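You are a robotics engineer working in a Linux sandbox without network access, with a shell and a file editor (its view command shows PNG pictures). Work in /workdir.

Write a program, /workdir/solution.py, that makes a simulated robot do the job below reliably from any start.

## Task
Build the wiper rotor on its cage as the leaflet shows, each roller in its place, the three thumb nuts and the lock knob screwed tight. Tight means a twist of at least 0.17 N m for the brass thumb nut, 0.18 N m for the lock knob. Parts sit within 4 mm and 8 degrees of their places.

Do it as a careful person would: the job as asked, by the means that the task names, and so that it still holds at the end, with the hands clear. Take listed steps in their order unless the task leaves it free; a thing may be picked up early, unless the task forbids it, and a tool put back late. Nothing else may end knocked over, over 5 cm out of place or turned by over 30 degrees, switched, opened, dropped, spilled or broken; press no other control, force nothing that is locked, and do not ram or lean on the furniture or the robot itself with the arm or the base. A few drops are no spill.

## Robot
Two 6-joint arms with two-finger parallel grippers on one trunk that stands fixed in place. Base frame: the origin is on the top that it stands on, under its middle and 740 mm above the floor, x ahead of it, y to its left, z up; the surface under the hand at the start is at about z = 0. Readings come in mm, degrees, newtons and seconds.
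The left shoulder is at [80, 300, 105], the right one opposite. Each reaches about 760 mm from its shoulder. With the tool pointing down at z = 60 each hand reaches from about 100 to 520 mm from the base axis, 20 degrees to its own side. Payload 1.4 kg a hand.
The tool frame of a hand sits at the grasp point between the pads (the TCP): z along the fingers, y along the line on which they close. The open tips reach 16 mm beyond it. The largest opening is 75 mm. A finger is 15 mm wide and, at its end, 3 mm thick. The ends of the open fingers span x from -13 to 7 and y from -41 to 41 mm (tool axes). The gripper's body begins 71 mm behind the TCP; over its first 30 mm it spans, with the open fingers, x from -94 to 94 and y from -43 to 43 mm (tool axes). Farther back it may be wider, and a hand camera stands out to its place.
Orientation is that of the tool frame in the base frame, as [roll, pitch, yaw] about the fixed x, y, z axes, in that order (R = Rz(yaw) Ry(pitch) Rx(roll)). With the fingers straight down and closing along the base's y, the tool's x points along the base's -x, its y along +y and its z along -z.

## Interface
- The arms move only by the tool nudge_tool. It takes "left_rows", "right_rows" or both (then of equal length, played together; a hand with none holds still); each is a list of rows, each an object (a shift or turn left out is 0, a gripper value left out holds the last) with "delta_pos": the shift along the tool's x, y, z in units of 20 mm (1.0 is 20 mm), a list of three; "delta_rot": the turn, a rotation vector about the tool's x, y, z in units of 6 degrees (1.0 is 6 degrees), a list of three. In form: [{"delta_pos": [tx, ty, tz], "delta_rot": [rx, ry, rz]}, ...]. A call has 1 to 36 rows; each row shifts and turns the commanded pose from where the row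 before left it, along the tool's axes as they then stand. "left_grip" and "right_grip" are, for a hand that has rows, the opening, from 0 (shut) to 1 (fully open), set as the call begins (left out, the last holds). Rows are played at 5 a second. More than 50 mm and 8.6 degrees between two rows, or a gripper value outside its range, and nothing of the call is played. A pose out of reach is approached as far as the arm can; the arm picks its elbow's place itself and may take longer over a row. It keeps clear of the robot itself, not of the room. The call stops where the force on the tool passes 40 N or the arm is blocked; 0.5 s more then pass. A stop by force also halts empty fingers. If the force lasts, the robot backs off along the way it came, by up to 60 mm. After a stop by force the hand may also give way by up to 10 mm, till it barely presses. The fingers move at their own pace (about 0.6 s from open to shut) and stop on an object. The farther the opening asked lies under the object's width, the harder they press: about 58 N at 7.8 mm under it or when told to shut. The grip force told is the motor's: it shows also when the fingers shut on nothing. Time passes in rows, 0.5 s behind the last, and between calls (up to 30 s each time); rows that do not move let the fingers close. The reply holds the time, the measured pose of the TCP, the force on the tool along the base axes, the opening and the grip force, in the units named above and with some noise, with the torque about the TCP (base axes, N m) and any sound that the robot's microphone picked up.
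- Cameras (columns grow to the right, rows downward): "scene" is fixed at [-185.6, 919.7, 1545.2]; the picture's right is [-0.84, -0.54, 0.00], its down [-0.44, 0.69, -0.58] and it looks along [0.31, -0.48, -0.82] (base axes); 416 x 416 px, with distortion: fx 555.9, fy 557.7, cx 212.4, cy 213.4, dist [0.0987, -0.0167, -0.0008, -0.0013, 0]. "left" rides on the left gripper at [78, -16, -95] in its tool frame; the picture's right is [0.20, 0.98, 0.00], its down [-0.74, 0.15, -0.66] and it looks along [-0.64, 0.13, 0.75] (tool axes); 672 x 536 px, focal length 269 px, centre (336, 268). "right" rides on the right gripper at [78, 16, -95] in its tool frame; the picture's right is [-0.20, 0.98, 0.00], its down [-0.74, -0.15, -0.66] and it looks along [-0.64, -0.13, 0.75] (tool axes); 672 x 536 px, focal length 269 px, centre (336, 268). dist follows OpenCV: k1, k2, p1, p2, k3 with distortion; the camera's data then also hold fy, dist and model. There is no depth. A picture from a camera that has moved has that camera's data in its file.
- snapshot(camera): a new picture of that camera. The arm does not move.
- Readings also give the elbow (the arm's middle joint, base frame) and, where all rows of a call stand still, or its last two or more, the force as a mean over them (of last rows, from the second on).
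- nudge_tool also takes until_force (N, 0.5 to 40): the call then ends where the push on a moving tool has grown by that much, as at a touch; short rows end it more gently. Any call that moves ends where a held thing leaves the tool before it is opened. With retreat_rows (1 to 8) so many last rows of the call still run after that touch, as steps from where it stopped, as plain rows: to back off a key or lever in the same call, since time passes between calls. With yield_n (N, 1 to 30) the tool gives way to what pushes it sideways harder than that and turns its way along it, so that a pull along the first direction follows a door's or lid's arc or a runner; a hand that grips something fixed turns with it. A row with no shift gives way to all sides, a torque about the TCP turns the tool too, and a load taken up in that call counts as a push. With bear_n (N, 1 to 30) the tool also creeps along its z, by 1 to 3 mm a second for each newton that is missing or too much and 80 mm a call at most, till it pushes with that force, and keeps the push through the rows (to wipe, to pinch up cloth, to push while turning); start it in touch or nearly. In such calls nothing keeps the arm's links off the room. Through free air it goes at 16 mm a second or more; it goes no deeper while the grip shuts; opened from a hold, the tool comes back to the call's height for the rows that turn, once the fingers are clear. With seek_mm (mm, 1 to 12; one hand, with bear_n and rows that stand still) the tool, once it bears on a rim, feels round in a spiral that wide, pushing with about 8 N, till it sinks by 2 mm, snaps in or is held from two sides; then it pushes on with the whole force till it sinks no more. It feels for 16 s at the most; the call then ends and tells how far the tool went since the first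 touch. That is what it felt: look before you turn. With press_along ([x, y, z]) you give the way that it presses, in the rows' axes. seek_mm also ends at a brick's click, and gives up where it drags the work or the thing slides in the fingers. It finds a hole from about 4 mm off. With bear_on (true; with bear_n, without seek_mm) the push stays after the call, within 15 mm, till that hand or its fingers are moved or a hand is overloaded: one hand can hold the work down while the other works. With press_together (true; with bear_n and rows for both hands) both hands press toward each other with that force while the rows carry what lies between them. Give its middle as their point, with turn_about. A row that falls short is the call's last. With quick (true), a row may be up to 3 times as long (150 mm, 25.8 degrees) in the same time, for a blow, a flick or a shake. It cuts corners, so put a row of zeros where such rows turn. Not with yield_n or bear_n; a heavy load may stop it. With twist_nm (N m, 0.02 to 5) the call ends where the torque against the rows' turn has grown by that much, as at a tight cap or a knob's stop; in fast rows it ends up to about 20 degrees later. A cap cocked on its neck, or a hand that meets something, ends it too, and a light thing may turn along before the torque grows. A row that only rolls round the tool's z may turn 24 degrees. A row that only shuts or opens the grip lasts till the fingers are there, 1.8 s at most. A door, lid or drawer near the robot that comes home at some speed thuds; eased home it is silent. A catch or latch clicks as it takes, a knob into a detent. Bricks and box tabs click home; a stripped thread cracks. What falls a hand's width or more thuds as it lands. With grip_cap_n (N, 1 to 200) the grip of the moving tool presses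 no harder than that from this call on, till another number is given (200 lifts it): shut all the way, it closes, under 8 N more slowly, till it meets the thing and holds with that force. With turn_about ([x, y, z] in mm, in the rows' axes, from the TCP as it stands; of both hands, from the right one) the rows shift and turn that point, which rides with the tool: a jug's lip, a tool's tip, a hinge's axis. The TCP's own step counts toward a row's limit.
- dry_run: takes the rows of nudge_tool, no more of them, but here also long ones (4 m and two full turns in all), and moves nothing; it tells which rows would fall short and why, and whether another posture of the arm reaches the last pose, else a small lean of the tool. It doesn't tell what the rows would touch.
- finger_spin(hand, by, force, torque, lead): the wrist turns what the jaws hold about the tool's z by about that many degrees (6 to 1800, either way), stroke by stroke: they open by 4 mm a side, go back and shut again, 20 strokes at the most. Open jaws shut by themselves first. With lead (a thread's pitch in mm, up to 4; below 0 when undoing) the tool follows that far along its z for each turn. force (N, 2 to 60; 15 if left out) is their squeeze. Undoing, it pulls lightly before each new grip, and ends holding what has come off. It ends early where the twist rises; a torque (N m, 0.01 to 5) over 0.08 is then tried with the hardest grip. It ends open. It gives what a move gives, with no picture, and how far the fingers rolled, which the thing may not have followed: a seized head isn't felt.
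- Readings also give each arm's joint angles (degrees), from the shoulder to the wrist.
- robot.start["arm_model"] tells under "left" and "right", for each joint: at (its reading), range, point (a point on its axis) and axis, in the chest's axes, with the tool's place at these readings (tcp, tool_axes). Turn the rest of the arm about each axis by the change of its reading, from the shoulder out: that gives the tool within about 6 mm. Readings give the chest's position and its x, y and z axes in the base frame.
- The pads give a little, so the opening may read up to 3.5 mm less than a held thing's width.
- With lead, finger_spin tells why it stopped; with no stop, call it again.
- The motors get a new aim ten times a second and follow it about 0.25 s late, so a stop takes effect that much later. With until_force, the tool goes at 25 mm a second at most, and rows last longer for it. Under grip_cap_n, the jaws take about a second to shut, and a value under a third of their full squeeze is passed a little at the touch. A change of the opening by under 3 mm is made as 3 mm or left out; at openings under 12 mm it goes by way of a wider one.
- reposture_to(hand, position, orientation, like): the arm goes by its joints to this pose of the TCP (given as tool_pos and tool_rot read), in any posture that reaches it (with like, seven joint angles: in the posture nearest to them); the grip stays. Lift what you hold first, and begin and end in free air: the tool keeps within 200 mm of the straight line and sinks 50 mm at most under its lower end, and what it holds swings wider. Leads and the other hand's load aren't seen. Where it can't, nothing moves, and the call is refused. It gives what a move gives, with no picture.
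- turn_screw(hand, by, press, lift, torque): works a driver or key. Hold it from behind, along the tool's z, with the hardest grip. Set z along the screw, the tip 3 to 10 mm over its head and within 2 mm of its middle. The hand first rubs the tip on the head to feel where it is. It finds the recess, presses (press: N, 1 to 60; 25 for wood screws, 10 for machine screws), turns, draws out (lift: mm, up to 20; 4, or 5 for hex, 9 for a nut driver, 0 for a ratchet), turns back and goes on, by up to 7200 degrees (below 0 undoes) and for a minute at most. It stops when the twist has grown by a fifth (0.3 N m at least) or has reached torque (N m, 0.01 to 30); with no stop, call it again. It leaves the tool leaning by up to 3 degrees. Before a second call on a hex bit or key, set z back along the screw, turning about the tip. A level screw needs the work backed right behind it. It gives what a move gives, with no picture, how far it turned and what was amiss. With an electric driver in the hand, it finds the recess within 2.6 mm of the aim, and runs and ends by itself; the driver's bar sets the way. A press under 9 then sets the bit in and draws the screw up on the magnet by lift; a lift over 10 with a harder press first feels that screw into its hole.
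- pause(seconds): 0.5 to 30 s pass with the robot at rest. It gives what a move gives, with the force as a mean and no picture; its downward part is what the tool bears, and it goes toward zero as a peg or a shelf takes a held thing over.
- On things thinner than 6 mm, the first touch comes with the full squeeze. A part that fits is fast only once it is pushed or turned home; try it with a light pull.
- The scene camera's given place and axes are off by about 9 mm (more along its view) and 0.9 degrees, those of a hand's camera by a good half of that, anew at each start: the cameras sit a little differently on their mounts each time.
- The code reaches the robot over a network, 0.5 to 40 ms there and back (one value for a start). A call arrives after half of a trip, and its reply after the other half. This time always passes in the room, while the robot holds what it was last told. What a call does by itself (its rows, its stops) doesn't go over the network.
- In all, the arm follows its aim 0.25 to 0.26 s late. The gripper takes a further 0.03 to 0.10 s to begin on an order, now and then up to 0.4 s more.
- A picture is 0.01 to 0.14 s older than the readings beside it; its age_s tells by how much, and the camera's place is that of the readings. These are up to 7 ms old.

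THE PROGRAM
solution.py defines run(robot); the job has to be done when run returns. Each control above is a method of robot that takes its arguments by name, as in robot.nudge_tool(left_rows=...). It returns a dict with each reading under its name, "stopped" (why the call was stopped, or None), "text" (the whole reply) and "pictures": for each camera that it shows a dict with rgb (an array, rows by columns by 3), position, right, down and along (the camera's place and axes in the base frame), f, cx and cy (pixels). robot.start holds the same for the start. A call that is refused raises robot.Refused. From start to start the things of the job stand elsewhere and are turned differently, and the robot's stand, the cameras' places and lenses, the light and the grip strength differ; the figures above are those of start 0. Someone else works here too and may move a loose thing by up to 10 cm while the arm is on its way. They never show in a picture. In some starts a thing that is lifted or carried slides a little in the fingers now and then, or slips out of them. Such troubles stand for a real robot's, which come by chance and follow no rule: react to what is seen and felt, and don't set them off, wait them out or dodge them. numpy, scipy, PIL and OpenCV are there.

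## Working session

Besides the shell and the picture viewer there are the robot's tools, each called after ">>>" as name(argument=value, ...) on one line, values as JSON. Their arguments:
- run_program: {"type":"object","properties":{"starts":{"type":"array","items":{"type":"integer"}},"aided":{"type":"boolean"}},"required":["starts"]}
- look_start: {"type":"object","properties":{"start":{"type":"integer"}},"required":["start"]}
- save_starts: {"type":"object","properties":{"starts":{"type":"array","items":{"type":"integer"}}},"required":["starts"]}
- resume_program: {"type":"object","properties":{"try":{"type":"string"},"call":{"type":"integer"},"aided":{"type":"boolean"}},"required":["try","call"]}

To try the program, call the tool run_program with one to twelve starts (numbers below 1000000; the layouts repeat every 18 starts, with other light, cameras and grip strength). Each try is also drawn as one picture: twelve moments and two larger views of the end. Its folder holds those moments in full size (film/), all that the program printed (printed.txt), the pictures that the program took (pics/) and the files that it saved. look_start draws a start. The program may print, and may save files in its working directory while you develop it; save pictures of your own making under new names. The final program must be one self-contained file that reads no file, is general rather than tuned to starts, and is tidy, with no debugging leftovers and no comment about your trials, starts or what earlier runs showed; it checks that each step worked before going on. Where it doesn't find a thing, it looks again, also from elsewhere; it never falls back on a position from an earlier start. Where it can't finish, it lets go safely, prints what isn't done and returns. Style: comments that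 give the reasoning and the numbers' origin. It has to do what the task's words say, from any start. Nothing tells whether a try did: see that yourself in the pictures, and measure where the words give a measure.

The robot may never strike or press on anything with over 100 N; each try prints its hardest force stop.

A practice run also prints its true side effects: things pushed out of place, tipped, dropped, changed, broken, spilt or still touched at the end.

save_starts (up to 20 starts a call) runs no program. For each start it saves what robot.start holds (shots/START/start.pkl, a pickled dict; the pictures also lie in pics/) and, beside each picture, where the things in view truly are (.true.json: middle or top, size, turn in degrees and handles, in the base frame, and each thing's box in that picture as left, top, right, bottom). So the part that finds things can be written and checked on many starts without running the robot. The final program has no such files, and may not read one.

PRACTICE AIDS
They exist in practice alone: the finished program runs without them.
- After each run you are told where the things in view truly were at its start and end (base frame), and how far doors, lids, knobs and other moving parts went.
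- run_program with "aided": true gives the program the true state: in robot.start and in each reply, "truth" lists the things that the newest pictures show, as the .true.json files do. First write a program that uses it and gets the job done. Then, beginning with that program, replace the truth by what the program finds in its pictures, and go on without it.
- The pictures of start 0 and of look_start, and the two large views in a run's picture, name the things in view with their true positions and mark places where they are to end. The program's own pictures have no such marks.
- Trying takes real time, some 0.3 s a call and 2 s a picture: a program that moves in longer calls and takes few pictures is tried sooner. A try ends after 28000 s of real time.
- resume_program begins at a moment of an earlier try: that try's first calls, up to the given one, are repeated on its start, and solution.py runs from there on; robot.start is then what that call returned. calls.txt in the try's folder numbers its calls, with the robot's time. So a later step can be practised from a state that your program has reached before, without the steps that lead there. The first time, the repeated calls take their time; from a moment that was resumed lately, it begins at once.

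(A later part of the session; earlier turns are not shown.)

```bash
cd /workdir && grep -l "would fall short" runs/*/printed.txt | head; ls -la v/*.pkl | grep -v -E 'cal_|parts|bench' ; for r in 013_start0 014_start0 015_start0 016_start0 017_start0; do echo $r; ls runs/$r | tr '\n' ' '; head -c 600 runs/$r/printed.txt; echo; done
```

```text
runs/011_start0/printed.txt
runs/020_start2/printed.txt
-rw-r--r-- 1 agent agent     614 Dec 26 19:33 v/D.pkl
-rw-r--r-- 1 agent agent     502 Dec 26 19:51 v/c0left.pkl
-rw-r--r-- 1 agent agent     502 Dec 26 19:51 v/c0right.pkl
-rw-r--r-- 1 agent agent     502 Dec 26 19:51 v/c1left.pkl
-rw-r--r-- 1 agent agent     502 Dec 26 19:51 v/c1right.pkl
-rw-r--r-- 1 agent agent     502 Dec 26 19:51 v/c2left.pkl
-rw-r--r-- 1 agent agent     502 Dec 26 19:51 v/c2right.pkl
-rw-r--r-- 1 agent agent     436 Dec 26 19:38 v/cal0left.pkl
-rw-r--r-- 1 agent agent     436 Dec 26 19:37 v/cal0right.pkl
-rw-r--r-- 1 agent agent     436 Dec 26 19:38 v/cal1left.pkl
-rw-r--r-- 1 agent agent     436 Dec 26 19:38 v/cal1right.pkl
-rw-r--r-- 1 agent agent     436 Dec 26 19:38 v/cal2left.pkl
-rw-r--r-- 1 agent agent     436 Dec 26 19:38 v/cal2right.pkl
-rw-r--r-- 1 agent agent 4256929 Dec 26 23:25 v/dry.pkl
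-rw-r--r-- 1 agent agent 1235199 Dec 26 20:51 v/fixed0.pkl
-rw-r--r-- 1 agent agent 1257783 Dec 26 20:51 v/fixed1.pkl
-rw-r--r-- 1 agent agent 1282887 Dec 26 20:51 v/fixed10.pkl
-rw-r--r-- 1 agent agent 1156359 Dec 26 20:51 v/fixed11.pkl
-rw-r--r-- 1 agent agent 1166151 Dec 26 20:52 v/fixed12.pkl
-rw-r--r-- 1 agent agent 1072695 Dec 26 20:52 v/fixed13.pkl
-rw-r--r-- 1 agent agent 1270191 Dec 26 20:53 v/fixed14.pkl
-rw-r--r-- 1 agent agent 1250703 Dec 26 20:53 v/fixed15.pkl
-rw-r--r-- 1 agent agent 1329903 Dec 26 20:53 v/fixed16.pkl
-rw-r--r-- 1 agent agent 1218375 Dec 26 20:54 v/fixed17.pkl
-rw-r--r-- 1 agent agent 1136031 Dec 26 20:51 v/fixed2.pkl
-rw-r--r-- 1 agent agent 1183983 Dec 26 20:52 v/fixed3.pkl
-rw-r--r-- 1 agent agent 1242063 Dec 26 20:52 v/fixed4.pkl
-rw-r--r-- 1 agent agent 1294167 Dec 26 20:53 v/fixed5.pkl
-rw-r--r-- 1 agent agent 1257999 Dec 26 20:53 v/fixed6.pkl
-rw-r--r-- 1 agent agent 1169679 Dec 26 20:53 v/fixed7.pkl
-rw-r--r-- 1 agent agent 1374087 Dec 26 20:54 v/fixed8.pkl
-rw-r--r-- 1 agent agent 1215159 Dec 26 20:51 v/fixed9.pkl
-rw-r--r-- 1 agent agent  100871 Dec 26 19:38 v/poses0left.pkl
-rw-r--r-- 1 agent agent  242470 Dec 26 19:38 v/poses0right.pkl
-rw-r--r-- 1 agent agent  100881 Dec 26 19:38 v/poses1left.pkl
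-rw-r--r-- 1 agent agent  242376 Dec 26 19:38 v/poses1right.pkl
-rw-r--r-- 1 agent agent  100892 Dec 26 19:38 v/poses2left.pkl
-rw-r--r-- 1 agent agent  242400 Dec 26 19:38 v/poses2right.pkl
013_start0
calls.txt film film.png log.pkl pics printed.txt solution.py [66 163s] MARK surveyed
19
[66 163s] the long roller in layer 1 of the red rod right -0.09 [-64.47 205.12   0.  ] -30
[71 199s] pick fit long roller 0.93 [ 0.89  0.47  1.07  0.   -0.   -0.  ]
[73 202s] down None [ 0.35 -0.78 -1.63 -0.17 -0.14  0.08] [ 0.19 -0.61  0.34  0.13  0.01  0.23] [0.2 0.6 0. ]
[74 204s] shut 18.5 [ 0.27 -0.6   0.76  0.21  0.16  0.23] [0.39 0.27 1.36]
[75 206s] up None 18.5 [ 0.1 -0.2 -0.4]
[77 218s] MARK over
[79 218s] gauge [0.7 1. ] [-1.26 -0.88 22.41  0.14  0.04  0.14]
[80 220s]  read [ 0.73  0.08  6.47 -0.3  -0.11 -0.21]
[82 220s]  gauge [0.73 0.97] [ 1.14  0.42  6.
014_start0
calls.txt film film.png log.pkl pics printed.txt solution.py restored done 139 [2.4, 0.4]
[139 317s] the drive spider on the rods right 4.78 [ -62.28 -437.36    0.  ] 120
[142 326s] pick fit drive spider 0.84 [ 0.21  0.62  0.18  0.   -0.   -0.04]
[144 330s] down None [ 0.07 -0.49  1.34 -0.03 -0.36 -0.16] [-0.79  0.29 -2.7   0.13 -0.23  0.03] [-0.6 -0.5  0.3]
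[145 332s] shut 17.0 [-0.8   0.61 -2.24  0.34 -0.16  0.08] [-0.06 -0.21  1.82]
[146 334s] up None 17.0 [-1.1  0.5 -2.6]
[149 346s] gauge [0.91] [-2.02 -3.71 17.46 -1.4   1.52  0.07]
[150 348s]  read [-1.16 -0.38  5.57 -0.23  0.05 -0.18]
[151 348s]  gauge [0.89] [-1.4  -0.46  5.67 -0.28  0.09 -0.2 ]

015_start0
calls.txt film film.png log.pkl pics printed.txt solution.py restored done 139 [2.1, 0.5]
[139 317s] the drive spider on the rods right 4.78 [ -62.28 -437.36    0.  ] 120
[142 326s] pick fit drive spider 0.84 [ 0.24  0.37  0.22  0.   -0.    0.04]
[144 331s] down None [ 0.63  0.43 -0.83  0.18 -0.14 -0.18] [ 0.22 -1.01 -0.86 -0.2  -0.3   0.12] [-0.6  0.7  1. ]
[145 333s] shut 17.0 [-0.17 -0.58 -0.32 -0.01 -0.36  0.12] [ 0.17 -0.61  0.93]
[146 335s] up None 17.0 [-0.5  0.  -2.5]
[149 347s] gauge [0.89] [-3.29 -3.56 15.85 -1.    0.89  3.15]
[150 349s]  read [ 0.03 -0.48  6.4  -0.16  0.62  0.2 ]
[151 349s]  gauge [0.9] [ 0.1  -0.42  6.06 -0.08  0.67  0.2 ]
[
016_start0
calls.txt film film.png log.pkl pics printed.txt solution.py restored turned 195 [2.9, 4.5]
[197 426s] [  0.07  -1.86 168.52   0.87   0.19   0.41] 25.9 []
[199 429s] 5 8 8 1 None [ -2.23  -0.45 167.12] [-0.5 -0.8 -0.6] []
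wall 6 cpu 1 {'nudge_tool': 4, 'snapshot': 2}
Traceback (most recent call last):
  File "solution.py", line 1684, in run
    z=max(164.5,tr('nut')[0][3][0]+0.5)
                ~~~~~~~~~^^^
IndexError: list index out of ra
017_start0
calls.txt film film.png log.pkl pics printed.txt solution.py restored done 139 [2.1, 0.5]
[142 326s] pick fit drive spider 0.86 [ 0.19  0.7   0.15  0.   -0.   -0.03]
[144 330s] down None [ 0.14 -0.17 -0.9   0.26 -0.24 -0.01] [-0.23 -1.26 -0.49 -0.16 -0.04 -0.05] [1.  0.  0.9]
[145 332s] shut 17.0 [ 0.34 -0.66  0.14 -0.03 -0.06  0.29] [0.46 0.14 1.07]
[146 334s] up None 17.0 [ 0.8  0.1 -3.2]
[149 346s] gauge [0.91] [-4.01 -3.52 17.89 -1.21  1.69 -0.21]
[151 350s]  down -4 None [ 0.32  0.52 -3.21 -0.16 -0.09  0.04] [ 1.   0.1 -1.7] [-0.01  0.03  0.02]
[152 351s]  down -19 None [ -0.15   0.13 -16.52  -0.03  -0.09  -0.01] [ 0.7  0.8 -1.2] [-0.02 -0.01 -0.01
```

```bash
cd /workdir && grep -v '^-----' runs/022_start30/printed.txt | tail -70 | cut -c1-200
```

```text
[199 531s] stroke 128 128 167.7 gap 20.2 tz 0.01 None
[231 667s] stroke 113 2161 162.8 gap 20.5 tz -0.02 stopped in row 17 (left hand): the torque grew by the amount asked; th
[233 674s] test 0.15 -4.68 20.9
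[235 678s] stroke 0 2171 162.8 gap 20.2 tz -0.05 stopped in row 4 (left hand): the torque grew by the amount asked; the
[237 684s] test 0.23 -4.75 20.5
[239 688s] stroke 2 2181 162.8 gap 20.2 tz -0.1 stopped in row 4 (left hand): the torque grew by the amount asked; the
[241 694s] test 0.26 -5.21 20.5
[245 701s] seen 0.92 -6.47
[245 701s] MARK the thumb nut on the yellow rod
[245 701s] way right 1.82 30.0 0.0 [495.78 -91.59   0.31] None
[248 714s] pick fit thumb nut 0.01 0.0 [0.48 0.75 0.02 0.   0.   0.  ]
!![248 714s] Trouble with the thumb nut on the yellow rod: it is no longer where it was
[253 734s] way right 2.49 30.0 0.0 [ 537.92 -176.58    0.92] None
[256 747s] pick fit thumb nut 0.85 1.0 [ 1.25  0.95 -0.35  0.   -0.   -0.  ]
[259 752s] shut 20.2 [-0.36  0.16  0.9 ] [-0.5  -0.27  0.53] None
[263 766s] gauge 0.82 0.82 [-0.6  -0.55  1.05  0.63 -0.62 -0.  ] [ 0.34 -0.9  -0.69  0.16  0.05 -0.01]
[265 769s] lower -10.5 [ 1.2  -0.52 -6.44  0.28 -0.69 -0.05] [1.1 0.2 4. ]
[266 769s] gauge 0.79 0.79 [ 0.24  0.52  0.5  -1.75  1.06 -0.  ] [-0.12 -0.25 -0.83  0.11  0.1  -0.01]
[266 769s] on the stud [ 1.21 -0.13 -1.41 -1.36  0.47 -0.06]
[270 775s] seen 0.84 -0.9
[270 775s] stroke right -40 100 42.0
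[274 789s] stroke 140 140 167.21 gap 20.5 tz 0.03 None
[304 922s] stroke 46 2149 162.8 gap 20.9 tz -0.09 stopped in row 9 (right hand): the torque grew by the amount asked; th
[306 927s] test 0.12 -4.9 20.5
[308 932s] stroke 9 2159 162.8 gap 20.2 tz -0.3 stopped in row 5 (right hand): the torque grew by the amount asked; th
[310 938s] test 0.26 -4.27 20.2
[314 944s] seen 0.87 -6.76
[314 944s] MARK the spreader disc on the shaft
[314 944s] way right -3.64 30.0 0.0 [  -0.9  -210.4     0.58] None
!![316 947s] Trouble with the spreader disc on the shaft: the right arm would come too near the robot's body
[316 947s] way right -4.87 30.0 0.0 [  -0.9  -210.4     0.58] None
!![317 947s] Trouble with the spreader disc on the shaft: the right arm would come too near the robot's body
[317 947s] way right -5.17 30.0 0.0 [  -0.9  -210.4     0.58] None
!![318 947s] Trouble with the spreader disc on the shaft: the right arm would come too near the robot's body
[318 947s] way right -8.56 36.0 0.0 [  -0.9  -210.4     0.58] None
!![319 947s] Trouble with the spreader disc on the shaft: the right arm would come too near the robot's body
[319 947s] way left -11.98 50.0 0.0 [  -0.9  -210.4     0.58] None
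!![322 962s] Trouble with the spreader disc on the shaft: the left arm would come too near the robot's body
[322 962s] way left -11.99 50.0 0.0 [  -0.9  -210.4     0.58] None
!![323 962s] Trouble with the spreader disc on the shaft: the left arm would come too near the robot's body
[323 962s] way left -12.77 50.0 0.0 [  -0.9  -210.4     0.58] None
!![324 962s] Trouble with the spreader disc on the shaft: the left arm would come too near the robot's body
[324 962s] way left -13.28 50.0 0.0 [  -0.9  -210.4     0.58] None
!![325 962s] Trouble with the spreader disc on the shaft: the left arm would come too near the robot's body
[325 962s] way left -1.78 30.0 0.0 [  -0.9  -210.4     0.58] (array([190., 100.,   0.]), 0.00011459665254114654)
!![326 962s] Trouble with the spreader disc on the shaft: the left arm would come too near the robot's body
[326 962s] way left -2.71 30.0 0.0 [  -0.9  -210.4     0.58] (array([190., 100.,   0.]), 0.00011459665254114654)
!![327 962s] Trouble with the spreader disc on the shaft: the left arm would come too near the robot's body
[327 962s] way left -3.24 30.0 0.0 [  -0.9  -210.4     0.58] (array([190., 100.,   0.]), 0.00011459665254114654)
!![328 962s] Trouble with the spreader disc on the shaft: the left arm would come too near the robot's body
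[328 962s] way left -3.84 40.0 0.0 [  -0.9  -210.4     0.58] (array([190., 100.,   0.]), 0.00011459347208369784)
!![329 962s] Trouble with the spreader disc on the shaft: the left arm would come too near the robot's body
[329 962s] way left -3.87 40.0 0.0 [  -0.9  -210.4     0.58] (array([190., 100.,   0.]), 0.00011459347208369784)
!![330 962s] Trouble with the spreader disc on the shaft: the left arm would come too near the robot's body
[330 962s] way left -4.31 40.0 0.0 [  -0.9  -210.4     0.58] (array([190., 100.,   0.]), 0.00011459347208369784)
!![331 962s] Trouble with the spreader disc on the shaft: the left arm would come too near the robot's body
[331 962s] way left -7.98 40.0 0.0 [  -0.9  -210.4     0.58] (array([190., 100.,   0.]), 0.00011459347208369784)
!![332 962s] Trouble with the spreader disc on the shaft: the left arm would come too near the robot's body
[332 962s] way left -11.23 20.0 0.0 [  -0.9  -210.4     0.58] (array([190., 100.,   0.]), 0.00011459665254114654)
!![333 962s] Trouble with the spreader disc on the shaft: the left arm would come too near the robot's body
!![333 962s] Gave up: the spreader disc on the shaft could not be mounted.  Not done: the spreader disc on the shaft; the hex coupling on the shaft; the lock knob on the shaft
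327:Trouble with the spreader disc on the shaft: the left arm would come too near the robot's body
328:Trouble with the spreader disc on the shaft: the left arm would come too near the robot's body
329:Trouble with the spreader disc on the shaft: the left arm would come too near the robot's body
330:Trouble with the spreader disc on the shaft: the left arm would come too near the robot's body
331:Trouble with the spreader disc on the shaft: the left arm would come too near the robot's body
332:Trouble with the spreader disc on the shaft: the left arm would come too near the robot's body
333:Trouble with the spreader disc on the shaft: the left arm would come too near the robot's body
333:Gave up: the spreader disc on the shaft could not be mounted.  Not done: the spreader disc on the shaft; the hex coupling on the s
t 962 wall 1798 cpu 259
```

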